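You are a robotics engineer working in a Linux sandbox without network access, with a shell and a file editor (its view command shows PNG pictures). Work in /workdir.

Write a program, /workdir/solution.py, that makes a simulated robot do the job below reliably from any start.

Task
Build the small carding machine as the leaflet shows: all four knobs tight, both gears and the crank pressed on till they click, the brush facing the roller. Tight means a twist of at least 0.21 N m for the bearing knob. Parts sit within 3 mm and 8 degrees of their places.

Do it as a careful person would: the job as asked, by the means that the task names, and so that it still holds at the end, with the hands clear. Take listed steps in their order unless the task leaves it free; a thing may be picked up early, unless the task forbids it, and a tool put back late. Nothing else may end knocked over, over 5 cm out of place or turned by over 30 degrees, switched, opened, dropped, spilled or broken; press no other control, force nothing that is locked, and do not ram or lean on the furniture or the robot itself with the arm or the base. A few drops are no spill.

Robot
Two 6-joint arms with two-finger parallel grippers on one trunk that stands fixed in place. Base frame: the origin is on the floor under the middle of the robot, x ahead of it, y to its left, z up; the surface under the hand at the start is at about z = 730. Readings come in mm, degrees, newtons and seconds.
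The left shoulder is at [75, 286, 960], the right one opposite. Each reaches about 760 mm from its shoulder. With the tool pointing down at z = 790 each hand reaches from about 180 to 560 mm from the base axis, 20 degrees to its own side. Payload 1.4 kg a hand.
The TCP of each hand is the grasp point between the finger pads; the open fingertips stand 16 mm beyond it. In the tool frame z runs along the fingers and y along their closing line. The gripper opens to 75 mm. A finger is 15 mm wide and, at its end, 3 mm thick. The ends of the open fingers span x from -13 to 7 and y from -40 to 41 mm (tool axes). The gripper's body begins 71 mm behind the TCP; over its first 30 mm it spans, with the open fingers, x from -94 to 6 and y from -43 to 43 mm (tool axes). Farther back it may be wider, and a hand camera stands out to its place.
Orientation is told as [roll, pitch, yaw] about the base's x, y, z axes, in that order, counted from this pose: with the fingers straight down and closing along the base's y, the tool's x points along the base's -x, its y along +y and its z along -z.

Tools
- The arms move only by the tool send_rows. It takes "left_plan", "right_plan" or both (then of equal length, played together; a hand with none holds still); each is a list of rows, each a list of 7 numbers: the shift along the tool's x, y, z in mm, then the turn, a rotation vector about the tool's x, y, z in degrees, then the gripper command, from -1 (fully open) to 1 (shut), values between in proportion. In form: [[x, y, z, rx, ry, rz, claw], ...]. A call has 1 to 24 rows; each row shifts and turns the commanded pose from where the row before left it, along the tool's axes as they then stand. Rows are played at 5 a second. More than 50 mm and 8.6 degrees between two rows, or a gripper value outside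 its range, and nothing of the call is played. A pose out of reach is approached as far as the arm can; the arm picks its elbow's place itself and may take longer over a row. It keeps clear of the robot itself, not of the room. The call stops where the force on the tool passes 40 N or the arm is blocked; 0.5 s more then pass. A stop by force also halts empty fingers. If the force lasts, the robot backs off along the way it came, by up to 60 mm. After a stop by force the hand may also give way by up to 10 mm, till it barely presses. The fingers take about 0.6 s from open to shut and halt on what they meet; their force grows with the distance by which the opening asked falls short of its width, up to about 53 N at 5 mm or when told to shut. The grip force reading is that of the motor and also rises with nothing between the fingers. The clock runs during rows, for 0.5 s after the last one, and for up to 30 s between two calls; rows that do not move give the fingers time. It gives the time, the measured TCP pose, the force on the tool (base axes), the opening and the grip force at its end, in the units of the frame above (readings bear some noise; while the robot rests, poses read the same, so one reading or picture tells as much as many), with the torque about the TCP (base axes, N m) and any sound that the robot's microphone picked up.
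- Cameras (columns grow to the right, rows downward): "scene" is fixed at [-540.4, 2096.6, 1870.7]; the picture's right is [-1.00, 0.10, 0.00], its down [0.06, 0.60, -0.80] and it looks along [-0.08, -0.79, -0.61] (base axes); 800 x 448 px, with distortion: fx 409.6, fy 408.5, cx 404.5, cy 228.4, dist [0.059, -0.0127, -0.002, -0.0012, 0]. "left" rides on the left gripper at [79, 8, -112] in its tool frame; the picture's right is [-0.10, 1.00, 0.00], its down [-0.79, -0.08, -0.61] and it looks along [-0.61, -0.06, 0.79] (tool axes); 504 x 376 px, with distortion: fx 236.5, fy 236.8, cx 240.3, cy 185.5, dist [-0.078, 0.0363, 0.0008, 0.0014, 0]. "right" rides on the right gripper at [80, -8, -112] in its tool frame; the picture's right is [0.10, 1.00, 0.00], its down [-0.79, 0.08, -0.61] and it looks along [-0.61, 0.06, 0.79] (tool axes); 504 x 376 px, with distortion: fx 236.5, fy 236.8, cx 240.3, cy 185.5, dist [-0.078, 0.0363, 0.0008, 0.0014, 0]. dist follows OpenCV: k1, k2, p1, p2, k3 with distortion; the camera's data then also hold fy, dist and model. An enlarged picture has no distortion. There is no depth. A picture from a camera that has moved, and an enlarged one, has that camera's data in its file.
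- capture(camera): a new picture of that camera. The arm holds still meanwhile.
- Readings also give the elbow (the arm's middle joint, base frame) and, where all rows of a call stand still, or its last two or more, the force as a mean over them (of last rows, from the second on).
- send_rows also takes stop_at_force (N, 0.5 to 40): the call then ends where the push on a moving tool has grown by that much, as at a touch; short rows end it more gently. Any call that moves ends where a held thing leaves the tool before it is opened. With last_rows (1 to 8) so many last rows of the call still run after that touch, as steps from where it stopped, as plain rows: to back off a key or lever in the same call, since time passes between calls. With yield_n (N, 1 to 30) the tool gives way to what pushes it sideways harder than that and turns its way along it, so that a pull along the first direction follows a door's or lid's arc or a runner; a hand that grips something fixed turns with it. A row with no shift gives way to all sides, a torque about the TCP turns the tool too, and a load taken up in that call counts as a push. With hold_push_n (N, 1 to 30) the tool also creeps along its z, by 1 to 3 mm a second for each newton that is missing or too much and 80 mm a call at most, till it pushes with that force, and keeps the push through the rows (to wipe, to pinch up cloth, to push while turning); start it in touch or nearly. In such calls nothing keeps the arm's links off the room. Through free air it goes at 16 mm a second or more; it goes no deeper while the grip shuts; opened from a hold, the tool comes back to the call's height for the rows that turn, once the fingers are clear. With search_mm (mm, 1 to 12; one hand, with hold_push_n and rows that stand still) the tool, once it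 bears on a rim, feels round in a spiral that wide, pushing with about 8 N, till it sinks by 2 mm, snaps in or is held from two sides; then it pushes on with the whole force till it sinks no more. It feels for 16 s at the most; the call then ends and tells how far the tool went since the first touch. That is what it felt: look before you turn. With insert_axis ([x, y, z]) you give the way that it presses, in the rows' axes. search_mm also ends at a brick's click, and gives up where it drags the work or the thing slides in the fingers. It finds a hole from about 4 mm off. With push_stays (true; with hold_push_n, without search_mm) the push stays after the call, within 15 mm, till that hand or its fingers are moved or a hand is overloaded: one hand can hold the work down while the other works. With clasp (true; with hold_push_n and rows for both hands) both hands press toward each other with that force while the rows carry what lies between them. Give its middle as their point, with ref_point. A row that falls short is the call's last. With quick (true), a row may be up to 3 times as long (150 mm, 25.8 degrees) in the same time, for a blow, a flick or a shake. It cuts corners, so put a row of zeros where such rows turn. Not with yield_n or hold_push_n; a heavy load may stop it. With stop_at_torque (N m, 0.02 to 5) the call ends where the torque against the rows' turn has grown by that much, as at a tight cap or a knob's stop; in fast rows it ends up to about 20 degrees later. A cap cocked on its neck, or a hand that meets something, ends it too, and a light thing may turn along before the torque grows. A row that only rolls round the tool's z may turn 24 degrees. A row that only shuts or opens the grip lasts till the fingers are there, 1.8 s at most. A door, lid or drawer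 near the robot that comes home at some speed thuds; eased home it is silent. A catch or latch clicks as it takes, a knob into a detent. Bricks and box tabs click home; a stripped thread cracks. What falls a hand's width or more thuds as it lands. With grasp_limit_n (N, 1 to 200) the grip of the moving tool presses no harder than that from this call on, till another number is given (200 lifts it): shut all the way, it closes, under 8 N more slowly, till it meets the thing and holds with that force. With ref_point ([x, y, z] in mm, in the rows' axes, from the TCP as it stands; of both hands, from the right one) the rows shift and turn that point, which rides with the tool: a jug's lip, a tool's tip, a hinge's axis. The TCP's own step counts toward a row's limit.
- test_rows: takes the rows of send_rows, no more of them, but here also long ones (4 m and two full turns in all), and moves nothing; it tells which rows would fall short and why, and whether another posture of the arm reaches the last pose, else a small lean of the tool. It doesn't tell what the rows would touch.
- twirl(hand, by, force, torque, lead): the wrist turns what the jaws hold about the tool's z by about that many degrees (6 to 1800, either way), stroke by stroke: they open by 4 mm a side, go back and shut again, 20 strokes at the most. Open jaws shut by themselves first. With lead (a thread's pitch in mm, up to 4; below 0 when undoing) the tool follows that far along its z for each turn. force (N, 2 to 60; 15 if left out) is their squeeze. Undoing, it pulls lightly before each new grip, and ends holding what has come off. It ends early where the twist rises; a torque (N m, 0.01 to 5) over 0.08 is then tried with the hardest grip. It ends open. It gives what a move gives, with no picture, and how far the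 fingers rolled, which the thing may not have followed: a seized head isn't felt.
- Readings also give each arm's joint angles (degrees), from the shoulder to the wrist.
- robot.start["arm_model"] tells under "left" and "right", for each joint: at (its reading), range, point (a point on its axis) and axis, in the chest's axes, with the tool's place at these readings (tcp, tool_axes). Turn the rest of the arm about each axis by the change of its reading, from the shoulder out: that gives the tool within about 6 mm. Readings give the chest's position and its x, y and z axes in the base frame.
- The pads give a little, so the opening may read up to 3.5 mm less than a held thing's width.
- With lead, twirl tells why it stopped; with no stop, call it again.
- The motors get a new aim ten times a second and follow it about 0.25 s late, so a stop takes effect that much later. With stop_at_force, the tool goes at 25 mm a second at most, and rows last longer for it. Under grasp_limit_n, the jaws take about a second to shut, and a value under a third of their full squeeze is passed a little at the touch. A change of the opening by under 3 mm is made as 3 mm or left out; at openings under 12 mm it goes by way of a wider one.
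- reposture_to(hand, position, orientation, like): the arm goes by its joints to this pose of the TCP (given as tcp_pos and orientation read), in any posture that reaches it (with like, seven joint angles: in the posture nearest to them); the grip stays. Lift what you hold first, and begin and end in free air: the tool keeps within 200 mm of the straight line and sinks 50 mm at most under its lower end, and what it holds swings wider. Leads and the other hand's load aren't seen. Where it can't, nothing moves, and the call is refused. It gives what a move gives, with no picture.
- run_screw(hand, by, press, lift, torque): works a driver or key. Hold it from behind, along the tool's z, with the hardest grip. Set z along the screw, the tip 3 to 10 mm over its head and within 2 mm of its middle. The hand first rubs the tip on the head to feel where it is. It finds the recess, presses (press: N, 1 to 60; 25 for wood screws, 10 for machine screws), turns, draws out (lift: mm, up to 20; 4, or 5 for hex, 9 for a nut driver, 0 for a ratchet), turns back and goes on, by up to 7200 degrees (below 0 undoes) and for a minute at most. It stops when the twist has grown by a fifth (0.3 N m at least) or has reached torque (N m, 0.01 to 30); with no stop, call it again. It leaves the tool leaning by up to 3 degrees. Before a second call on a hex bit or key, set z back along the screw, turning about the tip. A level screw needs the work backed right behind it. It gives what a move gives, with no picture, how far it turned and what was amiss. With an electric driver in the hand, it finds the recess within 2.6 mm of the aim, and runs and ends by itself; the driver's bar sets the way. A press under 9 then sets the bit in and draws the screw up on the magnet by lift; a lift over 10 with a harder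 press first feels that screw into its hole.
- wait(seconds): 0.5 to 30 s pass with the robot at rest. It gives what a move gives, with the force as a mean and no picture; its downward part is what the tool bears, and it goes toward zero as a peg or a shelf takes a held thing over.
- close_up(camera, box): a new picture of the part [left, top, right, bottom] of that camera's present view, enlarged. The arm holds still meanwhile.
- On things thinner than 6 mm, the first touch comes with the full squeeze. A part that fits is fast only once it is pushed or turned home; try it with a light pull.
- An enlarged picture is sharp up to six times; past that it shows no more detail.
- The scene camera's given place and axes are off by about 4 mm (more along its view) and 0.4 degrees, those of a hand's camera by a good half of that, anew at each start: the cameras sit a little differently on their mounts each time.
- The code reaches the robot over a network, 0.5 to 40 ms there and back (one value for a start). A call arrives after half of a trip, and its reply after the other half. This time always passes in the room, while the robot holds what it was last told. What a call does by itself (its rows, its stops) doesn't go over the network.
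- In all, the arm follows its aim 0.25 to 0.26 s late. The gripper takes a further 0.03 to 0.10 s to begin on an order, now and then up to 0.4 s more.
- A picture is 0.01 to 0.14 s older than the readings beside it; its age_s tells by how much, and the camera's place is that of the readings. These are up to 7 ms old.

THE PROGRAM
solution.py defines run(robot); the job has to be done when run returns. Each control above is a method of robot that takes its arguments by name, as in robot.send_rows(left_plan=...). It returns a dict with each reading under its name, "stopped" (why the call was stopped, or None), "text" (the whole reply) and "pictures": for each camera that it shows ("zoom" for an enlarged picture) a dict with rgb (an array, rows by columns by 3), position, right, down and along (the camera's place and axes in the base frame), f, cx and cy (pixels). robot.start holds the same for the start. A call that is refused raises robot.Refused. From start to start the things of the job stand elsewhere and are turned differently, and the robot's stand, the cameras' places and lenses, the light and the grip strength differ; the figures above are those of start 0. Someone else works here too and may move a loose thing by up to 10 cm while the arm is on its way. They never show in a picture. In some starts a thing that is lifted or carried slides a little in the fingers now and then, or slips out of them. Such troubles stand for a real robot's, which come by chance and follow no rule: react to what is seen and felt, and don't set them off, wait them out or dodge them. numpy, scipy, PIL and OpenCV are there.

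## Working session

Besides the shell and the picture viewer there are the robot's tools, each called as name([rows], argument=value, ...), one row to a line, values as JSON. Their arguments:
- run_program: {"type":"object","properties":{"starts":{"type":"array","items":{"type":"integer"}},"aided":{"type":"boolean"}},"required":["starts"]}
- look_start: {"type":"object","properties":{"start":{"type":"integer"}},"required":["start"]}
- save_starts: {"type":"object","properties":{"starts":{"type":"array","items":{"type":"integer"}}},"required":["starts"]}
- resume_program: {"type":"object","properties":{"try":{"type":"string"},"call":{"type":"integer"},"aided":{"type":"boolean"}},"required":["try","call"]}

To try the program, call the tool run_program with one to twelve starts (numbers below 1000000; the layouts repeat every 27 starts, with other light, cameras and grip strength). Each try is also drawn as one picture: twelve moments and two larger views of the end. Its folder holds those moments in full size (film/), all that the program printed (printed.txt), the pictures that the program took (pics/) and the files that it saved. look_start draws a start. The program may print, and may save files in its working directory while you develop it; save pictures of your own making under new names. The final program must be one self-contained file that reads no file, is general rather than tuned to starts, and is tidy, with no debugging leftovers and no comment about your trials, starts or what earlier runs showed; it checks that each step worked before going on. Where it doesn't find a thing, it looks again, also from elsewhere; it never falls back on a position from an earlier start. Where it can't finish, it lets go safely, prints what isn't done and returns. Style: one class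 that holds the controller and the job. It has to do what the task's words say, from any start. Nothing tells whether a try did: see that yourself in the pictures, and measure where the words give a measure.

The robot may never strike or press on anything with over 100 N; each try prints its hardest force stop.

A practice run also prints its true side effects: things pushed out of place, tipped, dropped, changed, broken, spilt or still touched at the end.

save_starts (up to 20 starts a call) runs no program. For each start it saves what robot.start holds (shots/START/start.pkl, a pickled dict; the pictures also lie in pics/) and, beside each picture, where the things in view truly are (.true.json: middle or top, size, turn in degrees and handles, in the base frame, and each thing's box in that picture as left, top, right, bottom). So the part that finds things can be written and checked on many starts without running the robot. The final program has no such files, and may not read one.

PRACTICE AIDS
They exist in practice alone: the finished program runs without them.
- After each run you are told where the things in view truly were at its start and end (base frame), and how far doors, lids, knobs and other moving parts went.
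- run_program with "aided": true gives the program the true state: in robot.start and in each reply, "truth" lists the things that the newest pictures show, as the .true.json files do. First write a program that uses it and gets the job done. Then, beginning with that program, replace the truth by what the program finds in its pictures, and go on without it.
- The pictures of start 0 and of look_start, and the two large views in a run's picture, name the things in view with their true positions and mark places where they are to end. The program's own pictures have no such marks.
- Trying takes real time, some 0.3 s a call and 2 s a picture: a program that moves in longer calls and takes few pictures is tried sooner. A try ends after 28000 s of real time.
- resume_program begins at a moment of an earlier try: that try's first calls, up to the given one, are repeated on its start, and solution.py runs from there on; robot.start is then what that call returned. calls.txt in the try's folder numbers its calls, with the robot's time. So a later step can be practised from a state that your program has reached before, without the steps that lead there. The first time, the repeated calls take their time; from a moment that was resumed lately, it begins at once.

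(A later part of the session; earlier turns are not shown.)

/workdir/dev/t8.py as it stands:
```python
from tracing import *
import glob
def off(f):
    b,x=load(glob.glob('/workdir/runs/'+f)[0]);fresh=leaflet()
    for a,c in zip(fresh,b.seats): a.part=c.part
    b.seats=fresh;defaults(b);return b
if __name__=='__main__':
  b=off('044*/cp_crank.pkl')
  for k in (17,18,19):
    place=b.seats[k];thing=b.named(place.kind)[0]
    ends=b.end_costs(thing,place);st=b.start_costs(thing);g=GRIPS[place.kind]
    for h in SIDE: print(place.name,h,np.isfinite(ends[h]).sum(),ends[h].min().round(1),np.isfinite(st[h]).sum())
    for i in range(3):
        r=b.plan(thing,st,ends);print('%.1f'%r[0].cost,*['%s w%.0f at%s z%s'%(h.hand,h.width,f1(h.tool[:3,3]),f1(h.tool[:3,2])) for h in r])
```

```bash
cd /workdir/dev/src; cat i_handling.py j_job.py
```

```text
    # ------------------------------------------------------------ handling a part

    def views_of(self, thing, hands, spots=()):
        """From each camera, a view of a thing with its surroundings and enlarged ones of the spots it can see."""
        T, views = self.where(thing), []
        for hand in hands:
            views.append(self.snap(hand, carry(T, thing.model.centre + (thing.model.extent + 25) * CUBE)))
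            for spot in spots:
                pixel = self.project(views[-1], carry(inverse(self.camera(hand)), [spot]))
                if length(thing.model.extent) > 40 and self.in_view(views[-1], pixel)[0]:
                    views.insert(0, self.snap(hand, spot + 20 * CUBE))
        return views

    def holds(self, hand, width):
        return max(width - 7.5, 0.35 * width) < self.opening(hand) < width + 3

    def watch(self, thing, hands, spots=()):
        """Measure anew how a held part sits in the fingers, and how it stands to what is round it.

        How far a small part is from the hand's own camera is only taken from the other one.
        """
        hand = thing.parent
        if not self.holds(hand, self.arms[hand].width):
            raise Trouble(f'the {thing.kind} has left the fingers')
        views = self.views_of(thing, hands, spots)
        aside = sum(line.worth.sum() for line in self.gather([v for v in views if v.hand != hand], [thing], 5))
        blind = unit(self.arms[hand].mount[:3, 3] - 10 * Z) * (aside < 10 and length(thing.model.extent) < 40)
        if not self.confirm(thing, views, SLIP, pivot=10 * Z, blind=blind):
            raise Trouble(f'the {thing.kind} is not seen in the fingers')

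    def grasp(self, thing, hold):
        """Take a part from the other hand, or take it up from where it lies."""
        hand, giver = hold.hand, thing.parent if isinstance(thing.parent, str) else None
        arm, spot, planned = self.arms[hand], [10 * Z], self.where(thing)
        lean = 0 if giver else LEANS[self.lean_costs(hand, thing, hold.tool[None], np.array([hold.width]), LEANS).argmin()]
        tool, wide = askew(hold.tool, lean), hold.width + SPARE + abs(lean) / 3
        self.ready(hand, wide)
        self.travel(hand, self.joints_for(hand, planned @ tool @ pose(-BACK_OFF * Z))[0])
        for back in (BACK_OFF, 0):
            self.settle(hand, self.where(thing) @ tool @ pose(-back * Z), spot, 1 + back / 10)
            if giver:
                self.watch(thing, SIDE)
            elif back:
                seen = self.confirm(thing, self.views_of(thing, [hand]), [2, 2, 0.5, 1, 1, 1])
                if not seen or length(difference(planned, self.where(thing))) > 12:
                    thing.checked, thing.left_at = False, None
                    raise Trouble(f'the {thing.kind} is not where it was')
            else:
                self.loosen(thing, [0.5] * 6)
                self.absorb(self.views_of(thing, [hand]))
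        self.settle(hand, self.where(thing) @ tool, spot, 1.0)
        self.fingers(hand, 0)
        if not (self.holds(hand, hold.width) or self.holds(hand, hold.width + abs(lean) / 3)):
            self.fingers(hand, wide)
            self.back_off(hand)
            thing.checked = False
            raise Trouble(f'the grip on the {thing.kind} missed')
        way, held = self.way_out(thing), inverse(self.where(hand)) @ self.where(thing) @ hold.tool
        squared = pose(held[:3, 3] * [1, 0, 1], turning(np.degrees(np.cross(held[:3, 1], Y))) @ held[:3, :3])
        self.believe(thing, hand, squared @ inverse(hold.tool), [0.1] * 6)
        self.loosen(thing, [0.5, 0.4, 0.5 + abs(lean) / 5, 0.8, 1, 0.8], 10 * Z)
        arm.load, arm.width, thing.left_at = thing, hold.width, None
        if giver:
            self.arms[giver].load = None
            self.fingers(giver, self.arms[giver].width + SPARE)
            self.back_off(giver)
        else:
            self.draw_out(thing, way + abs(lean) / 2 * Z)
        self.watch(thing, SIDE if giver else [hand])

    def draw_out(self, thing, way):
        """Shift a part that was just gripped along way. If it does not come, it is put back."""
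        hand = thing.parent
        start = self.where(hand)
        self.glide(hand, shifted(start, way), 5)
        if (shifted(start, way) - self.where(hand))[:3, 3] @ unit(way) > 18 + 4 * WEIGHTS[thing.kind]:
            self.glide(hand, start, 5)
            self.release(thing, self.bench)
            thing.checked = False
            raise Trouble(f'the {thing.kind} is stuck')

    def back_off(self, hand):
        self.glide(hand, self.where(hand) @ pose(-BACK_OFF * Z))

    def release(self, thing, parent):
        """Open the fingers and draw the hand back; the part then rides on parent."""
        hand = thing.parent
        self.believe(thing, parent, inverse(self.where(parent)) @ self.where(thing), [1, 1, 2, 2, 2, 1])
        self.arms[hand].load, thing.left_at = None, (parent, thing.local)
        self.fingers(hand, self.arms[hand].width + SPARE)
        self.back_off(hand)

    def free_spots(self, model, sides, keep_off):
        """Poses at which a part can lie flat with room round it, also off the (model, pose) pairs in keep_off."""
        bench, set_down, count = self.where(self.bench), self.heights(), 6000
        R = spin(2, self.random.uniform(0, 360, count)) @ sides[self.random.integers(len(sides), size=count)]
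        places = carry(bench, self.random.uniform([-160, -540, 0], [160, 640, 0], (count, 3)))
        poses = set_down(model, pose(places, R) @ pose(-model.centre), np.zeros(count, int))
        x, y, _ = np.abs(np.moveaxis(carry(inverse(bench) @ poses, model.cloud[::3]), -1, 0))
        poses = poses[(x < 162).all(1) & ((y < 437).all(1) | (y > 440).all(1))]
        for shift in [0 * X, *spin(2, np.arange(0, 360, 45)) @ (20 * X)]:
            poses = poses[set_down(model, shifted(poses, shift), np.ones(len(poses), int))[:, 2, 3] < poses[:, 2, 3] + 1]
        return poses[self.room_off(model, poses, keep_off) > 26]

    @staticmethod
    def room_off(model, poses, keep_off):
        """How far a part at each of some poses stays from all the (model, pose) pairs in keep_off."""
        gaps = np.full(len(poses), np.inf)
        for other, T in keep_off:
            points = carry(inverse(T) @ poses, model.cloud[::3])
            gaps = np.minimum(gaps, distance(other, points.reshape(-1, 3)).reshape(points.shape[:2]).min(1))
        return gaps

    def vacate(self, keep_off):
        """Lay aside the loose parts that are in the way of the (model, pose) pairs in keep_off."""
        for thing in self.loose_parts():
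            if self.room_off(thing.model, self.where(thing)[None], keep_off)[0] < 14 and not self.relocate(thing, keep_off):
                self.uncover(thing, keep_off)
                self.relocate(thing, keep_off)

    def loose_parts(self):
        return [t for t in self.things if t.kind in LOOSE and t.parent is self.bench and not t.lost]

    def put_down(self, thing, sides=None, keep_off=()):
        """Lay a held part on a free spot in easy reach, on one of the given sides or else little turned."""
        hand = thing.parent
        if sides is None or not stands(thing.model, sides).all():
            sides = Rotation.create_group('O').as_matrix()
            sides = sides[np.argsort(-(sides[:, 2] @ self.where(thing)[2, :3]) - 0.9 * stands(thing.model, sides))[:12]]
        poses = self.free_spots(thing.model, sides, keep_off)
        tools = poses @ inverse(thing.local)
        costs = self.hold_costs(hand, tools, np.full(len(tools), self.arms[hand].width), 40 * Z, [thing], -3)
        costs += 25 * np.exp(-self.gaps(carry(poses, thing.model.cloud), 0.0, [thing, self.bench], 50.0) / 10)
        costs += 10 * ~stands(thing.model, poses[:, :3, :3]) + 3 * (1 - poses[:, 2, 2]) + np.abs(poses[:, 0, 3] - 420) / 40
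        costs += length(difference(tools, self.where(hand)[None])) / 150
        costs += 4 * (self.room_off(thing.model, poses, [(FORECOURT, self.where(self.frame))]) < 14)
        if not np.isfinite(costs).any():
            raise Trouble(f'there is no free spot for the {thing.kind}')
        goal = poses[costs.argmin()]
        self.travel(hand, self.joints_for(hand, shifted(goal, 25 * Z) @ inverse(thing.local))[0])
        self.watch(thing, [hand])
        with contextlib.suppress(Trouble):
            self.settle(hand, shifted(goal, 14 * Z) @ inverse(thing.local), carry(thing.local, [thing.model.centre]), 2.5)
        self.glide(hand, shifted(goal, -2 * Z) @ inverse(thing.local), 3)
        self.release(thing, self.bench)
        thing.checked = False
        self.make_sure(thing)

    def relocate(self, thing, keep_off=()):
        """Take a part up with the easiest grip, if there is any, and lay it down elsewhere on the same side."""
        self.make_sure(thing)
        grips, starts, side = GRIPS[thing.kind], self.start_costs(thing), self.where(thing)[None, :3, :3]
        hand = min(SIDE, key=lambda hand: (grips.cost + starts[hand]).min())
        best = (grips.cost + starts[hand]).argmin()
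        if np.isinf(starts[hand][best]):
            return False
        self.grasp(thing, SimpleNamespace(hand=hand, tool=grips.tool[best], width=grips.width[best]))
        self.put_down(thing, side, keep_off)
        return True

    def uncover(self, thing, keep_off=()):
        """Make room for the fingers round a part by laying aside the loose parts that keep them from it."""
        T = self.where(thing)
        near = sorted((t for t in self.loose_parts() if t is not thing), key=lambda t: self.gap_between(t, thing))
        for count in range(1, min(len(near), 3) + 1):
            if any(np.isfinite(costs).any() for costs in self.start_costs(thing, near[:count]).values()):
                moved = [self.relocate(t, [(ELBOW_ROOM, pose(T[:3, 3])), (thing.model, T), *keep_off]) for t in near[:count]]
                if any(moved):
                    return
        thing.checked = False
        raise Trouble(f'the {thing.kind} is out of reach')

    def gap_between(self, thing, other):
        return self.room_off(thing.model, self.where(thing)[None], [(other.model, self.where(other))])[0]

    def hand_over(self, thing, hold):
        """Pass a part to the other hand in the given grip, if there is a place where the hands can meet for that."""
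        giver, taker, options = thing.parent, hold.hand, []
        poses, own = self.meeting_poses(thing, 12000), inverse(thing.local)
        cost = (self.meeting_costs(giver, poses, own[None]) + self.meeting_costs(taker, poses, hold.tool[None]))[:, 0]
        cost += np.maximum(self.where(self.bench)[0, 3] - 150 - poses[:, 0, 3], 0) / 25
        for k in np.argsort(cost)[:min(np.isfinite(cost).sum(), 60)]:
            q = self.joints_for(giver, poses[k] @ own)[0]
            taking = self.joints_for(taker, poses[k] @ hold.tool @ pose(np.outer([0, -BACK_OFF], Z)))[0]
            centres, radii = self.arm_shape(giver, q)
            room = min(self.clearance(giver, q[None], with_load=True)[0], self.clearance(taker, taking).min(),
                       self.arms_gap(*self.arm_shape(taker, taking), centres[radii > 20], radii[radii > 20]).min() + 10)
            if room > 25:
                centres, radii = self.read_shape(giver, q)
                seeming = self.arms_gap(*self.read_shape(taker, taking), centres[radii > 9], radii[radii > 9]).min()
                options.append((cost[k] + max(12 - seeming, 0) / 2, q))
                if seeming > 12:
                    break
        if options:
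            self.rest(taker)
            self.travel(giver, min(options, key=lambda option: option[0])[1])
            self.grasp(thing, hold)

    def fetch(self, thing, place):
        """Get a part into a hand, in a grip with which it can be put on its seat."""
        grips, ends = GRIPS[thing.kind], self.end_costs(thing, place)
        if all(np.isinf(costs).all() for costs in ends.values()):
            raise Trouble(f'the place of the {place.name} is out of reach')
        if isinstance(thing.parent, str):
            self.watch(thing, [thing.parent])
        for _ in range(8):
            hand = thing.parent
            if not isinstance(hand, str):
                self.make_sure(thing)
                holds = self.plan(thing, self.start_costs(thing), ends)
                if holds:
                    self.grasp(thing, holds[0])
                elif not self.relocate(thing):
                    self.uncover(thing)
                continue
            turned = grips.turns @ inverse(thing.local)
            costs = self.seat_costs(hand, thing, place, turned, np.full(len(turned), self.arms[hand].width), 2)
            ends['held'] = costs.min()
            holds = self.plan(thing, {side: np.full(len(grips.cost), np.inf) for side in SIDE}, ends)
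            if len(holds) == 1:
                thing.local = inverse(turned[costs.argmin()])
                return
            if holds:
                self.hand_over(thing, holds[1])
            else:
                self.put_down(thing)
        raise Trouble(f'there is no good grip on the {thing.kind}')

    def post_watcher(self, thing, spots, way):
        """Bring the free hand's camera to where it sees the spots from another side. Gives the cameras to use."""
        hand = thing.parent
        points = (spots[:, None] + 9 * CUBE).reshape(-1, 3)
        sight = unit(points.mean(0) - self.camera(hand)[:3, 3])
        for q in self.viewpoints(OTHER[hand], points, (230, 300, 380, 470), [self.frame], [sight, -Z], way)[:4]:
            with contextlib.suppress(Trouble):
                self.go_to(OTHER[hand], q)
                return list(SIDE)
        return [hand]

    def engage(self, thing, place):
        """Line a held part up with its seat and feel it in by a few millimetres. Gives the cameras that see it."""
        hand, way = thing.parent, self.where(self.frame)[:3, :3] @ place.way
        bite = min(place.entry - place.rest + 2, 9)

        def tool(short):
            return self.target(place, short) @ inverse(thing.local)

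        def spots():
            return carry(self.target(place, place.entry), place.spots)

        self.travel(hand, self.joints_for(hand, tool(place.entry + place.hover))[0])
        hands = self.post_watcher(thing, np.r_[spots(), carry(self.where(thing), place.spots)], way)
        self.watch(thing, hands)
        if self.frame.support < 0.42 and not self.frame.checked:
            raise Trouble('the frame is not where it was')
        for _ in range(5):
            if place.hover > HOVER:
                self.settle(hand, tool(place.entry + place.hover - 4), carry(thing.local, place.spots), 1.8, way)
                self.watch(thing, hands)
                self.settle(hand, tool(place.entry + place.hover - 8), carry(thing.local, place.spots), 1.2, way)
            self.settle(hand, tool(place.entry + 8), carry(thing.local, place.spots), 1.8, way)
            self.watch(thing, hands, spots())
            self.settle(hand, tool(place.entry + 1), carry(thing.local, place.spots), 0.8, way, (4.5, 2))
            bottom = tool(place.entry - bite)
            self.glide(hand, bottom, 2.5)
            for radius in (1.5, 3):
                if (self.where(hand) - bottom)[:3, 3] @ way > bite - 4.5:
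                    self.stir(hand, tool(place.entry - 2), way, radius, spots().mean(0), FEEL)
                    self.glide(hand, bottom, 2.5)
            self.watch(thing, hands)
            short, aside = self.offset(thing, place)
            if short.max() < place.entry - 2.5 and aside.max() < 2.5:
                return hands
            self.glide(hand, tool(place.entry + place.hover))
        raise Trouble(f'the {thing.kind} does not go in')

    def stir(self, hand, goal, way, radius, point, force):
        """Circle about a pose in a spiral that opens and closes again, bearing lightly against way at a point."""
        across, rows = unit(np.cross(way, [0.1, 1, 0.1])), np.arange(20)[:, None]
        angle, size = rows * 2 * np.pi / 6.5, radius * np.interp(rows, (0, 7, 15, 19), (0.4, 1, 1, 0))
        self.trace(hand, shifted(goal, size * (np.cos(angle) * across + np.sin(angle) * np.cross(way, across))),
                   np.interp(rows, (0, 2, 17, 19), (0.3, 1, 1, 0)) * self.effort(hand, -force * way, point))

    def set_on(self, thing, place):
        """Put a held part on its seat and let go."""
        hand = thing.parent
        hands = self.engage(thing, place)
        way = self.where(self.frame)[:3, :3] @ place.way
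        bottom = self.target(place, place.rest - 2) @ inverse(thing.local)
        self.glide(hand, bottom, 4)
        if (self.where(hand) - bottom)[:3, 3] @ way > 5 or place.axle is not None:
            self.stir(hand, bottom, way, 1.2, carry(self.where(thing), place.spots).mean(0), 2 * FEEL)
        self.release(thing, self.frame)
        self.loosen(self.frame, BUDGE / 2)
        self.frame.checked = False
        return hands

    def review(self, thing, place, hands):
        """See whether a part that was let go stayed where the fingers left it or settled on its seat.

        Unless the cameras of hands both show it there, closer views from two new sides decide.
        """
        views = self.views_of(thing, hands)
        thing.lost = True
        self.absorb(views)
        left = self.where(thing)
        short = 0 if place.axle is None else self.offset(thing, place)[0][0]
        doubt = [1, 1, 1.5, 2, 2, 1] if place.axle is None else [1, 1, 1.5, 4, 6, 2]
        for closer in (False, True):
            views = self.look_twice(thing, carry(left, thing.model.cloud), []) if closer else views
            trials = [self.try_pose(thing, T, views, doubt) for T in (left, self.target(place, short))]
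            best = max(trials, key=lambda trial: trial.evidence)
            self.restore(best.state)
            upright = self.is_upright(thing, best, views)
            seated = best.support > LIKELY and upright and self.is_on(thing, place)
            if seated and best.parallax > 0.35:
                return
        if not upright:
            thing.left_at = None
        if not seated:
            thing.checked = False
            raise Trouble(f'the {place.name} is not seen to sit right')

    def is_upright(self, thing, trial, views):
        """Whether a part that could also stand on its seat upside down is seen to be the right way up."""
        if thing.kind == 'block':
            return self.notch_evidence(thing, trial.pose, views) > 4
        return thing.kind != 'brush' or self.best_guise(thing, trial, views) is trial

    def is_on(self, thing, place):
        """Whether a part sits on its seat, or far enough on it to be screwed or pressed home."""
        short, aside = self.offset(thing, place)
        allowed = place.entry - 3 if place.rest else 2.6
        return not isinstance(thing.parent, str) and np.abs(short).max() < allowed and aside.max() < 2.5


    # ------------------------------------------------------------ the job

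    def prepare(self):
        """Find the board, turning the arms to other sides if need be, and then the parts on it."""
        swings = [25, 50, 5]
        while not self.find_bench([self.snap(hand) for hand in SIDE]):
            if not swings:
                raise Trouble('the board is not to be seen')
            swing = swings.pop(0)
            for hand in SIDE:
                with contextlib.suppress(Trouble):
                    self.go_to(hand, self.rest_joints(hand) + swing * np.eye(6)[0])
        for kind in LOOSE:
            self.add_thing(kind, self.bench, np.eye(4), np.ones(6))
        for hand in SIDE:
            self.rest(hand)
        self.survey()

    def choose(self, place):
        """The part that is in a hand or on the seat already, or else the one that is most easily brought there."""
        parts = [t for t in self.named(place.kind) if not any(t is other.part for other in self.seats)]
        if any(t.lost for t in parts):
            self.survey()
        parts = [t for t in parts if not t.lost]
        if not parts:
            raise Trouble(f'no {place.kind} is to be seen')
        for thing in sorted(parts, key=lambda t: not isinstance(t.parent, str)):
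            if len(parts) == 1 or isinstance(thing.parent, str) or length(self.offset(thing, place)).max() < 70:
                return thing
        ends, grips = self.end_costs(parts[0], place), GRIPS[place.kind]
        return min(parts, key=lambda t: min((grips.cost + cost + np.minimum(ends[hand], 30)).min()
                                            for hand, cost in self.start_costs(t).items()))

    def mount(self, place):
        """Fill one seat of the leaflet, starting over after each trouble."""
        self.clicked = False
        for attempt in range(TRIES):
            self.whim = 2 * attempt * unit(self.random.normal(size=3))
            try:
                if attempt:
                    self.recover(attempt % 3 == 0)
                return self.fit_part(place)
            except Trouble as trouble:
                print(f'{place.name}: {trouble}')
        raise Trouble(f'the {place.name} could not be fitted')

    def fit_part(self, place):
        for arm in self.arms.values():
            if arm.load and arm.load.kind != place.kind:
                self.put_down(arm.load)
        self.stage(place)
        if place.axle is not None and not any(arm.load for arm in self.arms.values()):
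            self.vacate([(FORECOURT, self.where(self.frame))])
        thing = self.choose(place)
        self.make_sure(thing)
        if not isinstance(thing.parent, str) and length(self.offset(thing, place)).max() < 7 and not self.is_on(thing, place):
            with contextlib.suppress(Trouble):
                self.review(thing, place, [])
        if not self.is_on(thing, place):
            self.fetch(thing, place)
            self.review(thing, place, self.set_on(thing, place))
        if place.kind == 'knob':
            self.screw(thing, place)
        if place.axle is not None and not self.clicked:
            self.press(thing, place)
        self.fasten(thing, place)

    def fasten(self, thing, place):
        """Count a part as mounted: from now on it rides on the frame, on its seat."""
        doubt = [0.9, 0.4, 0.2, 0.1, 0.1, 0.3] if 'roller' in place.kind else [0.4, 0.4, 0.2, 0.3, 0.3, 0.3]
        self.believe(thing, self.frame, inverse(self.where(self.frame)) @ self.target(place), doubt)
        place.part = thing

    def withdraw(self, hand):
        """Take a hand back, letting go of all but its load. A load that has gone is looked for below where it was."""
        arm, thing = self.arms[hand], self.arms[hand].load
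        if thing and not self.holds(hand, arm.width):
            arm.load, thing.lost, thing.checked = None, True, False
            below = self.heights()(thing.model, self.where(thing)[None], np.ones(1, int))[0]
            self.believe(thing, self.bench, inverse(self.where(self.bench)) @ below, np.ones(6))
        if not arm.load and arm.claw == 1:
            self.fingers(hand, self.opening(hand) + SPARE)
        self.rest(hand)

    def recover(self, afresh):
        """After a trouble, get the hands clear and look at what was near them; afresh, a held part is laid down too."""
        tools = np.array([self.where(hand)[:3, 3] for hand in SIDE])
        near = [t for t in self.loose_parts() if distance(t.model, carry(inverse(self.where(t)), tools)).min() < 80]
        for hand in SIDE:
            with contextlib.suppress(Trouble):
                self.withdraw(hand)
        self.find_frame()
        for thing in near:
            thing.checked = False
            self.make_sure(thing)
        for arm in self.arms.values():
            if arm.load and afresh:
                self.put_down(arm.load)

    def check(self):
        """Look the machine over. A seat whose part only rests on it, and has gone, counts as empty again."""
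        self.match(self.find_frame(), self.with_riders(self.frame))
        for place in self.seats:
            thing = place.part
            if place.kind in ('chute', 'pick', 'brush') and thing.mass > 10 and thing.support < 0.4:
                place.part, thing.checked = None, False
                self.make_sure(thing)
                if self.is_on(thing, place):
                    self.fasten(thing, place)

    def clear_away(self):
        """Lay down whatever is still held and take both hands back."""
        for hand, arm in self.arms.items():
            for _ in range(3):
                with contextlib.suppress(Trouble):
                    self.withdraw(hand)
                    if arm.load:
                        self.put_down(arm.load)
                        self.rest(hand)

    def build(self):
        """Work through the leaflet, and tell what came of it."""
        try:
            self.prepare()
            for _ in range(2):
                for place in self.seats:
                    if place.part is None:
                        self.mount(place)
                self.check()
                if all(place.part for place in self.seats):
                    break
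        except Trouble as trouble:
            print(f'Stopped: {trouble}.')
        self.clear_away()
        missing = [place.name for place in self.seats if place.part is None]
        print('Not done: ' + ', '.join(missing) if missing else 'The carding machine is built.')


def run(robot):
    CardingMachineBuilder(robot).build()
```

```bash
cd /workdir; sed -n 255,287p dev/src/g_motion.py; sed -n 268,420p runs/060_start101/log.txt | grep -v "CHECKPOINT\|real \|fingers" | sed -E 's/ cam (\[[^]]*\] ?)+//; s/  +\|/ |/g' | cut -c1-170
```

```text
        q = self.aim_for(hand, self.joints_for(hand, tools)[0]) + efforts
        if q[-1, 2] < 20:
            raise Trouble(f'the {hand} arm would be stretched too far')
        return self.play(hand, forward(hand, q)[0], **options)

    def glide(self, hand, goal, step=8.0, **options):
        """Move the tool along a straight line."""
        start = self.aimed(hand)
        change = difference(start, goal)
        count = int(max(length(change[:3]), 2 * length(change[3:])) / step) + 1
        return self.trace(hand, nudged(start, np.outer(np.arange(1, count + 1) / count, change)), **options)

    def ease(self, hand, goal):
        """Take the aim straight through the joints to a pose near the tool, which lets any push fade."""
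        start = backward(hand, self.arms[hand].aim)[0]
        end = self.aim_for(hand, self.joints_for(hand, goal)[0])
        count = int(np.abs(end - start).max() / 2) + 2
        self.play(hand, forward(hand, np.linspace(start, end, count + 1)[1:])[0])

    def settle(self, hand, goal, spots, tolerance, way=Z, lead=()):
        """Correct the aim till spots that ride on the tool stand within tolerance; along way counts less.

        With lead, the tool first creeps in from those distances along way, so that no joint has to turn back.
        """
        arm, sag, excess = self.arms[hand], self.arms[hand].sag, 1
        for short in [*lead] + [0] * (7 - len(lead) // 2):
            aim = shifted(goal, short * way)
            if length(difference(self.aimed(hand), aim)) > 0.2 and not self.glide(hand, aim):
                raise Trouble(f'the {hand} hand was stopped')
            here = self.where(hand)
            miss = carry(here, spots) - carry(aim, spots)
            excused = (0.75 if lead else 0.6) * np.outer(miss @ way, way)
            if not short and length(miss - excused).max() < tolerance:
 324   484  offset short [-17.4 -18.1] entry 6 aside [317.0 290.9]
 324   484  offset short [-17.4 -18.1] entry 6 aside [317.0 290.9]
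 324   484  plan large roller 14.1 left at[0.0 -7.2 40.0] z[0.0 -0.6 -0.8]
 324   484  > grasp large roller
 330   495   settle left 1 miss [-1.4 -0.5 -0.5]
 331   495   look#78 l| frame 0.75/106 | large roller 0.58/86 [-0.1 -1.1 -0.2 0.0 -1.5 1.7]
 335   499   settle left 4 miss [0.3 -0.3 1.7]
 336   499   look#79 l| frame 0.76/87 | large roller 0.71/105 [0.7 1.6 1.0 -0.0 0.7 -0.7]
 338   501   settle left 2 miss [-0.0 -0.6 1.3]
 340   506   drawn out large roller lag 17.3
 341   506   look#80 l| frame 0.70/89 | large roller 0.68/79 [0.1 -1.0 -3.5 2.5 0.5 0.5]
 341   506  plan large roller 1.3 left at[-0.1 -5.2 46.2] z[0.0 -0.6 -0.8]
 341   506  > engage large roller large roller
 343   510   TROUBLE stopped in row 9 (left hand): the arm was blocked
 343   510  > recover
 345   516   RESYNC left [-5.0 -5.6 -3.8 -1.7 0.2 2.3]
 346   519   > find_frame
 348   522    mistrust right
 348   522    look#81 r| frame 0.08/252 | large roller 0.00/0 [0.0 0.0 0.0 0.0 0.0 0.0]
 350   526    mistrust right
 350   526    look#82 r| frame 0.08/361 | large roller 0.00/0 [0.0 0.0 0.0 0.0 0.0 0.0]
 350   526    frame at [-93.0 -134.5 0.0 0.1 -0.2 28.9]
 350   526  > put_down large roller
 352   535   look#83 l| frame 0.00/0 | large roller 0.19/84 [0.0 0.0 0.0 0.0 0.0 0.0]
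 352   535   mistrust left
 352   535   look#84 l| frame 0.00/0 | large roller 0.50/85 [-1.7 1.8 9.3 -3.3 -9.3 0.2]
 352   535   mistrust left
 352   535   look#85 l| frame 0.00/0 | large roller 0.51/84 [-1.7 2.0 9.2 -3.5 -9.1 0.2]
 354   537   settle left 2 miss [-1.2 0.9 -0.4]
 355   539   > release large roller bench
 357   541   > inspect large roller
 360   545    look#86 l| frame 0.00/0 | large roller 0.64/172 [-0.0 0.1 -0.2 0.1 0.3 -0.0]
 362   548    look#87 l| frame 0.00/0 | large roller 0.58/172 [0.4 -0.1 -0.3 0.1 0.0 -0.1]
 362   548    guises large roller *16.2(0.0) -13.5(0.0)
 362   548    find large roller True 0.59 [445.4 605.9 785.5] up [0.1 0.3 -0.9]
 362   548  > relocate brush
 362   548   > inspect brush
 364   554    mistrust right
 364   554    look#88 r| frame 0.19/117 | brush 0.02/96 [0.0 0.0 0.0 0.0 0.0 0.0]
 366   560    mistrust right
 366   560    look#89 r| frame 0.17/275 | brush 0.01/76 [0.0 0.0 0.0 0.0 0.0 0.0]
 366   560    find brush False 0.01 [526.0 -181.8 766.1] up [0.1 -0.6 -0.8]
 368   567    mistrust right
 368   567    look#90 r| frame 0.12/367 | brush 0.01/165 [0.0 0.0 0.0 0.0 0.0 0.0]
 370   569    mistrust right
 370   569    look#91 r| frame 0.12/366 | brush 0.01/165 [0.0 0.0 0.0 0.0 0.0 0.0]
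 370   569    find brush False 0.01 [526.0 -181.8 766.1] up [0.1 -0.6 -0.8]
 370   569    > survey
 372   577     mistrust left
 372   577     look#92 l| frame 0.02/71 | brush 0.01/165 [0.0 0.0 0.0 0.0 0.0 0.0]
 374   581     mistrust left
 374   581     look#93 l| frame 0.00/0 | brush 0.01/165 [0.0 0.0 0.0 0.0 0.0 0.0]
 376   584     mistrust left
 376   584     look#94 l| frame 0.00/0 | brush 0.01/165 [0.0 0.0 0.0 0.0 0.0 0.0]
 378   586     mistrust left
 378   586     look#95 l| frame 0.14/56 | brush 0.01/165 [0.0 0.0 0.0 0.0 0.0 0.0]
 380   589     mistrust right
 380   589     look#96 r| frame 0.15/197 | brush 0.01/165 [0.0 0.0 0.0 0.0 0.0 0.0]
 382   593     mistrust right
 382   593     look#97 r| frame 0.15/219 | brush 0.01/165 [0.0 0.0 0.0 0.0 0.0 0.0]
 384   596     mistrust right
 384   596     look#98 r| frame 0.07/157 | brush 0.01/165 [0.0 0.0 0.0 0.0 0.0 0.0]
 386   599     mistrust right
 386   599     look#99 r| frame 0.27/95 | brush 0.01/165 [0.0 0.0 0.0 0.0 0.0 0.0]
 386   599     guises brush *19.4(0.0) -32.8(0.0)
 386   599     find brush True 0.64 [527.9 -383.5 763.8] up [0.1 -0.6 -0.8]
 386   599   > inspect brush
 388   607    mistrust right
 388   607    look#100 r| frame 0.05/25 | brush 0.65/131 [0.0 0.0 0.0 0.0 0.0 0.0]
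 390   610    mistrust right
 390   610    look#101 r| frame 0.00/0 | brush 0.49/200 [0.0 0.0 0.0 0.0 0.0 0.0]
 390   610    find brush False 0.16 [527.9 -383.5 763.8] up [0.1 -0.6 -0.8]
 392   619    mistrust right
 392   619    look#102 r| frame 0.25/149 | brush 0.16/361 [0.0 0.0 0.0 0.0 0.0 0.0]
 394   622    mistrust right
 394   622    look#103 r| frame 0.31/125 | brush 0.16/361 [0.0 0.0 0.0 0.0 0.0 0.0]
 394   622    find brush False 0.14 [527.9 -383.5 763.8] up [0.1 -0.6 -0.8]
 394   622    > survey
 396   632     mistrust left
 396   632     look#104 l| frame 0.07/85 | brush 0.14/535 [0.0 0.0 0.0 0.0 0.0 0.0]
 398   634     mistrust left
 398   634     look#105 l| frame 0.06/67 | brush 0.14/535 [0.0 0.0 0.0 0.0 0.0 0.0]
 400   638     mistrust left
 400   638     look#106 l| frame 0.00/0 | brush 0.14/535 [0.0 0.0 0.0 0.0 0.0 0.0]
 402   640     mistrust left
 402   640     look#107 l| frame 0.16/68 | brush 0.14/535 [0.0 0.0 0.0 0.0 0.0 0.0]
 404   643     mistrust right
 404   643     look#108 r| frame 0.13/247 | brush 0.14/535 [0.0 0.0 0.0 0.0 0.0 0.0]
 406   647     mistrust right
 406   647     look#109 r| frame 0.16/224 | brush 0.14/535 [0.0 0.0 0.0 0.0 0.0 0.0]
 408   650     mistrust right
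 408   650     look#110 r| frame 0.06/160 | brush 0.14/535 [0.0 0.0 0.0 0.0 0.0 0.0]
 410   654     mistrust right
 410   654     look#111 r| frame 0.50/95 | brush 0.14/535 [0.0 0.0 0.0 0.0 0.0 0.0]
 410   654     guises brush *21.3(0.0) -29.9(0.0)
 410   654     find brush True 0.68 [527.9 -382.2 764.1] up [0.1 -0.6 -0.8]
 410   654   > inspect brush
 412   662    mistrust right
 412   662    look#112 r| frame 0.08/129 | brush 0.45/173 [0.0 0.0 0.0 0.0 0.0 0.0]
 414   666    mistrust right
 414   666    look#113 r| frame 0.12/97 | brush 0.56/167 [0.0 0.0 0.0 0.0 0.0 0.0]
 414   666    find brush False 0.11 [527.9 -382.2 764.1] up [0.1 -0.6 -0.8]
 416   678    mistrust right
 416   678    look#114 r| frame 0.28/128 | brush 0.11/931 [0.0 0.0 0.0 0.0 0.0 0.0]
 418   682    mistrust right
 418   682    look#115 r| frame 0.15/197 | brush 0.11/931 [0.0 0.0 0.0 0.0 0.0 0.0]
 418   682    find brush False 0.15 [527.9 -382.2 764.1] up [0.1 -0.6 -0.8]
 418   682    > survey
 420   694     mistrust left
 420   694     look#116 l| frame 0.32/105 | brush 0.15/1057 [0.0 0.0 0.0 0.0 0.0 0.0]
 422   696     mistrust left
 422   696     look#117 l| frame 0.06/70 | brush 0.15/1057 [0.0 0.0 0.0 0.0 0.0 0.0]
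 424   700     mistrust left
 424   700     look#118 l| frame 0.00/0 | brush 0.15/1057 [0.0 0.0 0.0 0.0 0.0 0.0]
 426   702     mistrust left
 426   702     look#119 l| frame 0.19/72 | brush 0.15/1057 [0.0 0.0 0.0 0.0 0.0 0.0]
 428   705     mistrust right
 428   705     look#120 r| frame 0.17/193 | brush 0.15/1057 [0.0 0.0 0.0 0.0 0.0 0.0]
 430   709     mistrust right
 430   709     look#121 r| frame 0.17/223 | brush 0.15/1057 [0.0 0.0 0.0 0.0 0.0 0.0]
 432   712     mistrust right
 432   712     look#122 r| frame 0.06/156 | brush 0.15/1057 [0.0 0.0 0.0 0.0 0.0 0.0]
 434   715     mistrust right
 434   715     look#123 r| frame 0.45/97 | brush 0.15/1057 [0.0 0.0 0.0 0.0 0.0 0.0]
 434   715     guises brush *17.9(0.0) -28.0(0.0)
 434   715     find brush True 0.62 [527.0 -383.1 764.8] up [0.1 -0.6 -0.8]
 434   715   > grasp brush
 437   726    settle right 0 miss [3.0 -0.1 3.3]
 438   726    mistrust right
 438   726    look#124 r| frame 0.19/112 | brush 0.57/102 [-0.1 -0.2 0.6 1.6 0.8 0.1]
 443   731    TROUBLE the right hand is held back
 443   731  > recover
 446   739   > find_frame
 448   741    mistrust right
 448   741    look#125 r| frame 0.33/279 | brush 0.52/22 [0.0 0.0 0.0 0.0 0.0 0.0]
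 450   747    mistrust left
 450   747    look#126 l| frame 0.34/442 | brush 0.32/34 [0.0 0.0 0.0 0.0 0.0 0.0]
 450   747    frame at [-70.9 -194.7 0.2 0.2 -0.2 23.6]
 450   747   > inspect brush
 452   754    mistrust right
 452   754    look#127 r| frame 0.84/184 | brush 0.49/175 [0.0 0.0 0.0 0.0 0.0 0.0]
 454   760    mistrust right
 454   760    look#128 r| frame 0.57/133 | brush 0.51/218 [0.0 0.0 0.0 0.0 0.0 0.0]
 454   760    find brush False 0.12 [526.7 -382.9 765.4] up [0.1 -0.6 -0.8]
```

```bash
cd /workdir; ls runs/060_start101 runs/060_start101/film; cat runs/060_start101/printed.txt | tail -20
```

```text
runs/060_start101:
calls.txt
cp_far_block.pkl
cp_feed_chute.pkl
cp_large_roller.pkl
cp_large_roller_again.pkl
cp_last.pkl
cp_near_block.pkl
cp_t1.pkl
cp_t2.pkl
cp_t3.pkl
cp_t4.pkl
film
film.png
log.txt
o
pics
plays.pkl
printed.txt
solution.py

runs/060_start101/film:
00_0s.png
01_25s.png
02_115s.png
03_148s.png
04_192s.png
05_271s.png
06_337s.png
07_471s.png
08_584s.png
09_731s.png
10_1004s.png
11_1098s.png
large roller: stopped in row 9 (left hand): the arm was blocked
large roller: the right hand is held back
large roller: the right hand is held back
large roller: the place of the large roller is out of reach
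large roller: the place of the large roller is out of reach
large roller: the place of the large roller is out of reach
Stopped: the large roller could not be fitted.
Not done: large roller, small roller, far cap, near cap, far left washer, near left washer, far right washer, near right washer, far left knob, far right knob, near left knob, near right knob, large gear, small gear, crank, pick, brush
```

```bash
cd /workdir/dev; export PYTHONPATH=/workdir/dev:$PYTHONPATH; cat /tmp/a1.py; python3 /tmp/a1.py 060_start101 339 347; sed -n 341,347p ../runs/060_start101/calls.txt | cut -c1-400
```

```text
from t8 import *
from t17 import loadp
import sys
P=loadp('/workdir/runs/%s/plays.pkl'%sys.argv[1]);a,b=int(sys.argv[2]),int(sys.argv[3])
for p in P:
    if a<=p['n']<=b:
        h=p['hand'];qa,room=backward(h,p['aims'][-1])
        print(p['n'],h,p['stack'][1:4:2],'aim',f1(p['aims'][-1][:3,3]),'got',f1(difference(p['aims'][-1],p['pose'])),'q',f1(p['q']),'dq',f1(qa-p['q']),'sag',f1(p['sag']),'F',f1(p['F']),p['ok'])
339 left ['fingers', 'f'] aim [627.0 267.2 833.0] got [-1.1 5.0 11.2 0.7 -0.3 -0.3] q [-4.0 60.6 48.1 54.2 52.4 -80.3] dq [0.4 0.9 0.9 -2.1 -0.4 1.0] sag [0.1 0.1 0.4 -0.3 -0.0 0.3] F [-1.1 1.1 3.3] True
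340 left ['trace', 'draw_out'] aim [635.1 267.9 884.1] got [-12.1 6.8 -33.9 1.7 5.0 0.3] q [-4.0 62.4 42.5 60.1 53.2 -81.1] dq [0.2 -3.4 0.6 -2.6 -2.1 0.7] sag [0.1 0.1 0.4 -0.3 -0.0 0.3] F [2.4 1.3 -5.9] True
342 left ['trace', 'go_to'] aim [631.7 213.5 923.5] got [-7.4 53.3 -70.3 9.6 6.0 2.0] q [-0.5 66.9 31.0 67.9 62.8 -78.0] dq [2.8 -6.5 0.2 -2.2 -8.8 4.3] sag [0.1 0.1 0.4 -0.3 -0.0 0.3] F [0.9 7.5 -13.5] True
343 left ['follow', 'travel'] aim [595.0 -27.1 970.4] got [3.7 111.3 -114.6 27.7 10.5 -0.0] q [18.2 61.9 41.7 51.4 66.5 -46.6] dq [5.5 -15.5 19.4 -34.7 -13.4 21.2] sag [0.0 0.0 0.0 0.0 0.0 0.0] F [-3.0 -0.5 -2.4] None
344 left ['trace', 'go_to'] aim [571.6 147.2 975.6] got [-3.2 11.3 -20.8 -0.3 3.6 3.4] q [10.7 46.0 48.3 62.7 63.2 -50.4] dq [1.3 -0.2 -3.7 1.7 0.1 -2.6] sag [0.0 0.0 0.0 0.0 0.0 0.0] F [-1.5 -0.4 -4.7] True
345 left ['follow', 'rest'] aim [264.9 323.9 1016.3] got [-6.2 -5.7 -7.6 -1.8 1.1 2.3] q [-5.8 -18.6 112.7 72.0 88.7 -1.8] dq [-0.0 0.6 -2.1 0.3 1.1 -2.6] sag [0.0 0.0 0.0 0.0 0.0 0.0] F [-0.3 -0.4 -3.0] True
346 right ['follow', 'rest'] aim [274.9 -312.6 1013.6] got [3.2 -1.5 0.0 0.0 -0.0 0.6] q [-5.8 -17.0 110.8 69.5 85.6 -5.9] dq [0.3 -0.7 0.5 0.2 0.3 0.8] sag [0.0 0.0 0.0 0.0 0.0 0.0] F [0.4 0.3 0.2] True
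347 right ['follow', 'travel'] aim [392.4 -31.6 971.4] got [-0.6 -2.0 -0.1 -0.1 -0.3 -0.0] q [41.1 8.0 104.4 28.3 100.3 16.8] dq [0.1 0.4 -0.6 0.4 -0.1 0.3] sag [0.0 0.0 0.0 0.0 0.0 0.0] F [-0.4 -1.0 1.0] True
341 505.6 s close_up
342 508.0 s send_rows
343 510.3 s send_rows
344 513.1 s send_rows
345 516.2 s send_rows
346 519.0 s send_rows
347 522.2 s send_rows
```

View /workdir/runs/060_start101/film.png

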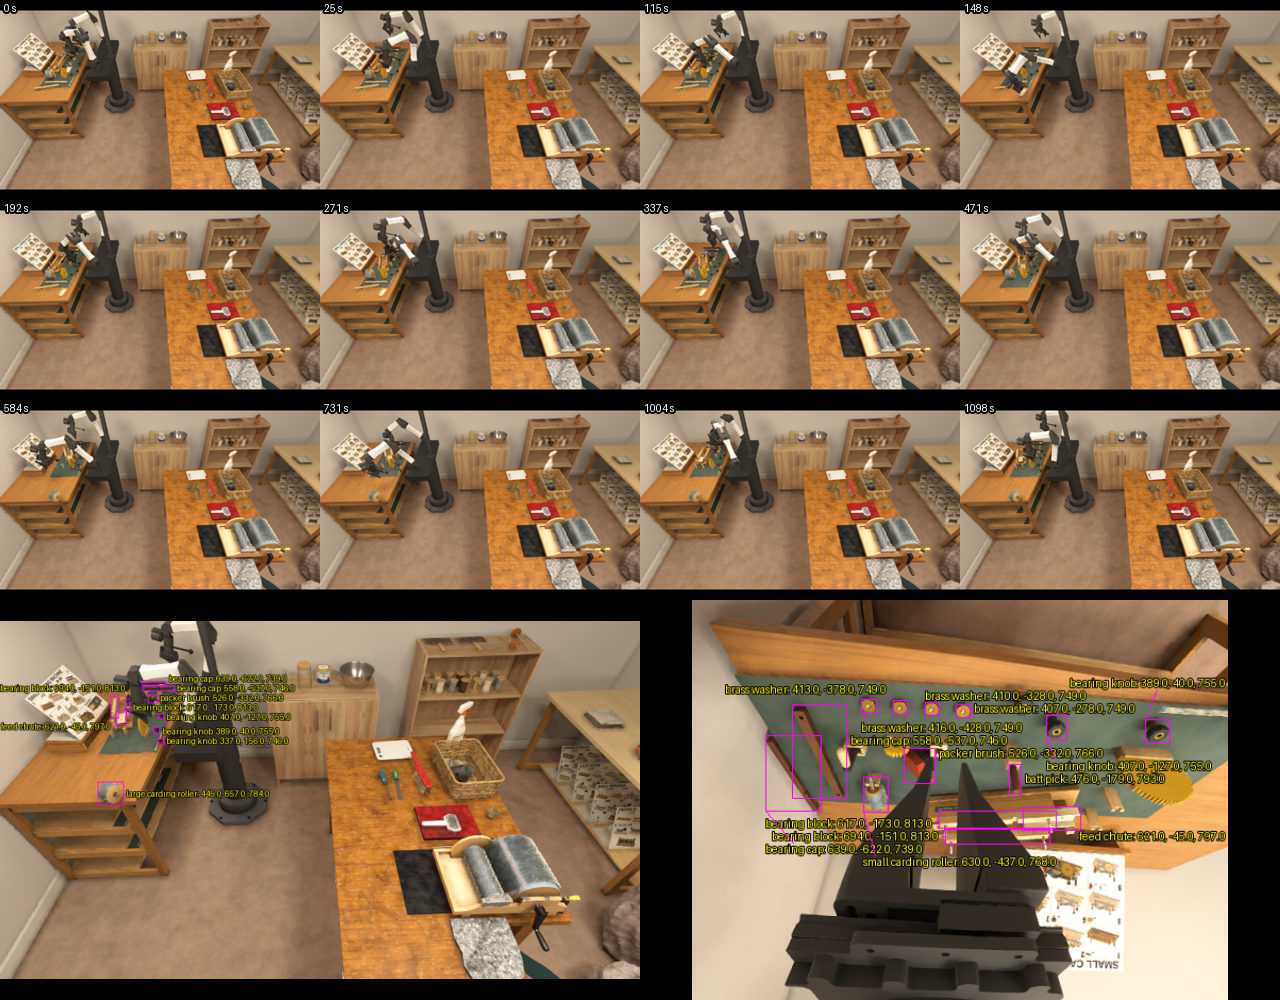

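```bash
cd /workdir; cat dev/src/c_kit.py | sed -n 1,145p; python3 dev/see2.py 060_start101 78 79 80
```

```text
# ---------------------------------------------------------------- the kit

def bench_shapes():
    """The board with its holders and what stands round it, from the middle of the board's top."""
    shapes = [
        box('board', (-165, 165), (-440, 440), mark(0)),
        box('bench', (-165, 165), (-440, 440), (-9, 0), sharp=0),
        box('bench', (-200, 600), (-570, 1000), (-45, -9), sharp=0),
        box('any', (198, 420), (-225, 238), (-9, 71), sharp=0),
        box('any', (206, 420), (-212, 212), (71, 130), sharp=0),
        box('any', (245, 420), (-212, 212), (130, 200), sharp=0),
        box('any', (290, 420), (-212, 212), (200, 340), sharp=0),
        box('any', (-900, 600), (-700, -620), (-700, 900), sharp=0),
        box('pale', (-66, -44), (-6, 16), (0, 52)),
        box('pale', (-70, -40), (-140, -110), (0, 26.5)),
        box('hole', (-61, -49), (-131, -119), mark(26.5)),
        box('pale', (-53.5, -28.5), (-297, -263), (0, 22)),
    ]
    shapes += [box('pale', x, (208, 300), (0, 27)) for x in ((-76.5, -71.5), (-58.5, -53.5))]
    shapes += [box('pale', x, (-220.5, -180), (0, 9.5)) for x in ((-66.5, -61.5), (-48.5, -43.5))]
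    for x, (y, z) in itertools.product(((44, 52), (128, 136)), ((257.5, 55), (-262.5, 25))):
        shapes.append(box('pale', x, (y - 14, y + 14), (0, z)))
        shapes += [box('pale', x, ends, (z, z + 6)) for ends in ((y - 14, y - 5.5), (y + 5.5, y + 14))]
    shapes += [rod('pale', 2, (-130, y), 7, (0, 8), sharp=0) for y in (-90, -140, -190, -240)]
    return shapes


def frame_shapes():
    """The machine's base, from the point on the board under the middle of its four studs."""
    shapes = [
        box('black', (-50, 50), (-148, 183), (0, 8), sharp=0),
        box('oak', (-52, 52), (-150, 185), (8, 22), fillet=2),
        box('oak', (-20, 20), (85, 160), (22, 48)),
        box('pale', (-14, 14), (-144, -116), (22, 62)),
        box('hole', (-6, 6), (-136, -124), mark(62)),
        box('pale', (34, 50), (164, 180), (22, 74)),
        rod('hole', 2, (42, 172), 2.4, mark(74)),
        box('label', mark(-49), (-131, -59), (38, 51)),
    ]
    shapes += [box('oak', (x - 9, x + 9), (-148, 124), (22, 66)) for x in (-40, 40)]
    shapes += [rod('steel', 2, at, 3, (66, 113), fillet=1.5) for at in itertools.product((-40, 40), (-108, 108))]
    shapes += [rod('brass', 2, (0, y), 3.5, (48, 57), fillet=2) for y in (95, 150)]
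    return shapes


def bar_model(stuff, height, notched):
    """A bearing block or cap from its middle, lying along y; notched is +1 for notches on top."""
    top = height / 2
    shapes = [box(stuff, (-9, 9), (-121, 121), (-top, top))]
    shapes += [rod('hole', 2, (0, y), 3.5, mark(z)) for y in (-108, 108) for z in (-top, top)]
    for y in (-40.5, 40.5):
        shapes.append(box(stuff, (-9, 9), (y - 5.4, y + 5.4), mark(notched * top), sharp=0.5))
        shapes += [rod(stuff, 0, (y, notched * top), 5.4, mark(x), sharp=0.5) for x in (-9, 9)]
    across = [(x, y, top, 0, 0, 1) for x in (-6, -2, 2, 6) for y in (-4, -2, 0, 2, 4)]
    mouths = [(9 * side, y, top - depth, side, 0, 0) for side in (-1, 1)
              for y, depth in ((-3, 1.5), (-1, 1.5), (1, 1.5), (3, 1.5), (-2, 3), (0, 3), (2, 3), (0, 4.2))]
    notch = np.array(across + mouths) * [1, 1, notched, 1, 1, notched]
    notches = np.concatenate([notch + [0, y, 0, 0, 0, 0] for y in (-40.5, 40.5)])
    return make_model(shapes, spin(1, [0, 90, 180, 270]), SimpleNamespace(point=notches[:, :3], normal=notches[:, 3:]))


def chute_shapes():
    shapes = [box('cream', (-26, 26), (-56, 56), (0, 6))]
    shapes += [box('cream', x, (-56, 56), (6, 20)) for x in ((-26, -22), (22, 26))]
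    return shapes + [rod('hole', 2, (0, y), 3.9, mark(z)) for y in (-27.5, 27.5) for z in (0, 6)]


def roller_shapes(radius, tip):
    """A roller from the middle of its drum, with the long end of its axle toward -x."""
    return [rod('card', 0, (0, 0), radius + 4, (-24, 24), sharp=0), rod('pale', 0, (0, 0), radius, (-27, 27), fillet=1.5),
            rod('brass', 0, (0, 0), 12.8, mark(-27)), rod('steel', 0, (0, 0), 5, (-54, 52)),
            rod('steel', 0, (0, 0), 3.5, (-tip, -54), fillet=1)]


def gear_shapes(radius):
    shapes = [rod('yellow', 0, (0, 0), radius, (-5, 5), sharp=0.3)]
    for x in (-5, 5):
        shapes += [rod('brass', 0, (0, 0), 7.8, mark(x), sharp=0.5), rod('hole', 0, (0, 0), 4.6, mark(1.02 * x))]
    return shapes


def crank_shapes():
    """The crank from the middle of its hub, with the arm up and the handle toward -x."""
    return [rod('black', 0, (0, 0), 11.5, (-6, 6)), box('black', (-4.5, 3), (-6.7, 6.7), (0, 62), fillet=1.5),
            rod('pale', 0, (0, 55.5), 8.2, (-42.5, -5), fillet=5, sharp=0.6)]


def knob_shapes():
    return [rod('brass', 2, (0, 0), 7.3, (0, 21)), rod('black', 2, (0, 0), 14, (21, 33), fillet=1, sharp=0.5),
            rod('brass', 2, (0, 0), 6.6, mark(33)), rod('hole', 2, (0, 0), 3.9, mark(33.1))]


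def washer_shapes():
    return [rod('brass', 2, (0, 0), 10.9, (0, 4))] + [rod('hole', 2, (0, 0), 4.1, mark(z)) for z in (0, 4)]


def pick_shapes():
    """The batt pick from the lower end of its handle."""
    return [rod('brown', 2, (0, 0), 7.1, (0, 54), fillet=4, sharp=0.6), rod('steel', 2, (0, 0), 1.5, (-50, 0))]


def brush_shapes():
    """The brush from the root of its peg, with the bristles toward +y."""
    return [box('red', (-5.3, 5.3), (-5.3, 5.3), (-26, 0)), box('red', (-24, 24), (-8, 7.7), (0, 50), fillet=1.5),
            box('black', (-20.5, 20.5), (7.7, 31.5), (9, 30.5), sharp=0.3)]


MODELS = {
    'bench': make_model(bench_shapes()),
    'frame': make_model(frame_shapes()),
    'block': bar_model('pale', 16, 1),
    'cap': bar_model('brown', 14, -1),
    'chute': make_model(chute_shapes(), spin(1, [0, 180])),
    'small roller': make_model(roller_shapes(18, 65), spin(2, [0, 180])),
    'large roller': make_model(roller_shapes(48, 78), spin(2, [0, 180])),
    'washer': make_model(washer_shapes()),
    'knob': make_model(knob_shapes()),
    'large gear': make_model(gear_shapes(60.5)),
    'small gear': make_model(gear_shapes(22)),
    'crank': make_model(crank_shapes()),
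    'pick': make_model(pick_shapes()),
    'brush': make_model(brush_shapes(), spin(1, [0, 180]), pivot=25 * Z),
}

TRUNK = make_model([rod('black', 2, (0, 0), 75, (0, 1800)), box('black', (-300, 173), (-440, 440), (794, 862)),
                    rod('black', 2, (60, 300), 64, (862, 1020)), rod('black', 2, (60, -300), 64, (862, 1020))])

# The room that gears and crank need in front of the frame.
FORECOURT = make_model([box('pale', (-145, -52), (-90, 100), (0, 80))])

# The room that a hand likes to have round a part.
ELBOW_ROOM = make_model([rod('pale', 2, (0, 0), 55, (-60, 100))])

WEIGHTS = dict.fromkeys(MODELS, 0.3) | {'large roller': 3.0, 'small roller': 1.1}  # N

BOARD_HEIGHT = 739
FRAME_HOME = pose([95, -15, 0])

# Where the board's holders keep their parts.
HOLDERS = [('small roller', (90, -262.5, 29)), ('large roller', (90, 257.5, 59)), ('large gear', (-65, 253.3, 59.5)),
           ('small gear', (-55, -200.5, 20.5)), ('crank', (-41, -280, 11.5)), ('pick', (-55, 5, 52))]
LOOSE = ['chute', 'brush'] + 2 * ['block'] + 2 * ['cap'] + 4 * ['knob']
HOLDERS += [('washer', (-130, y, 8)) for y in (-90, -140, -190, -240)]
```

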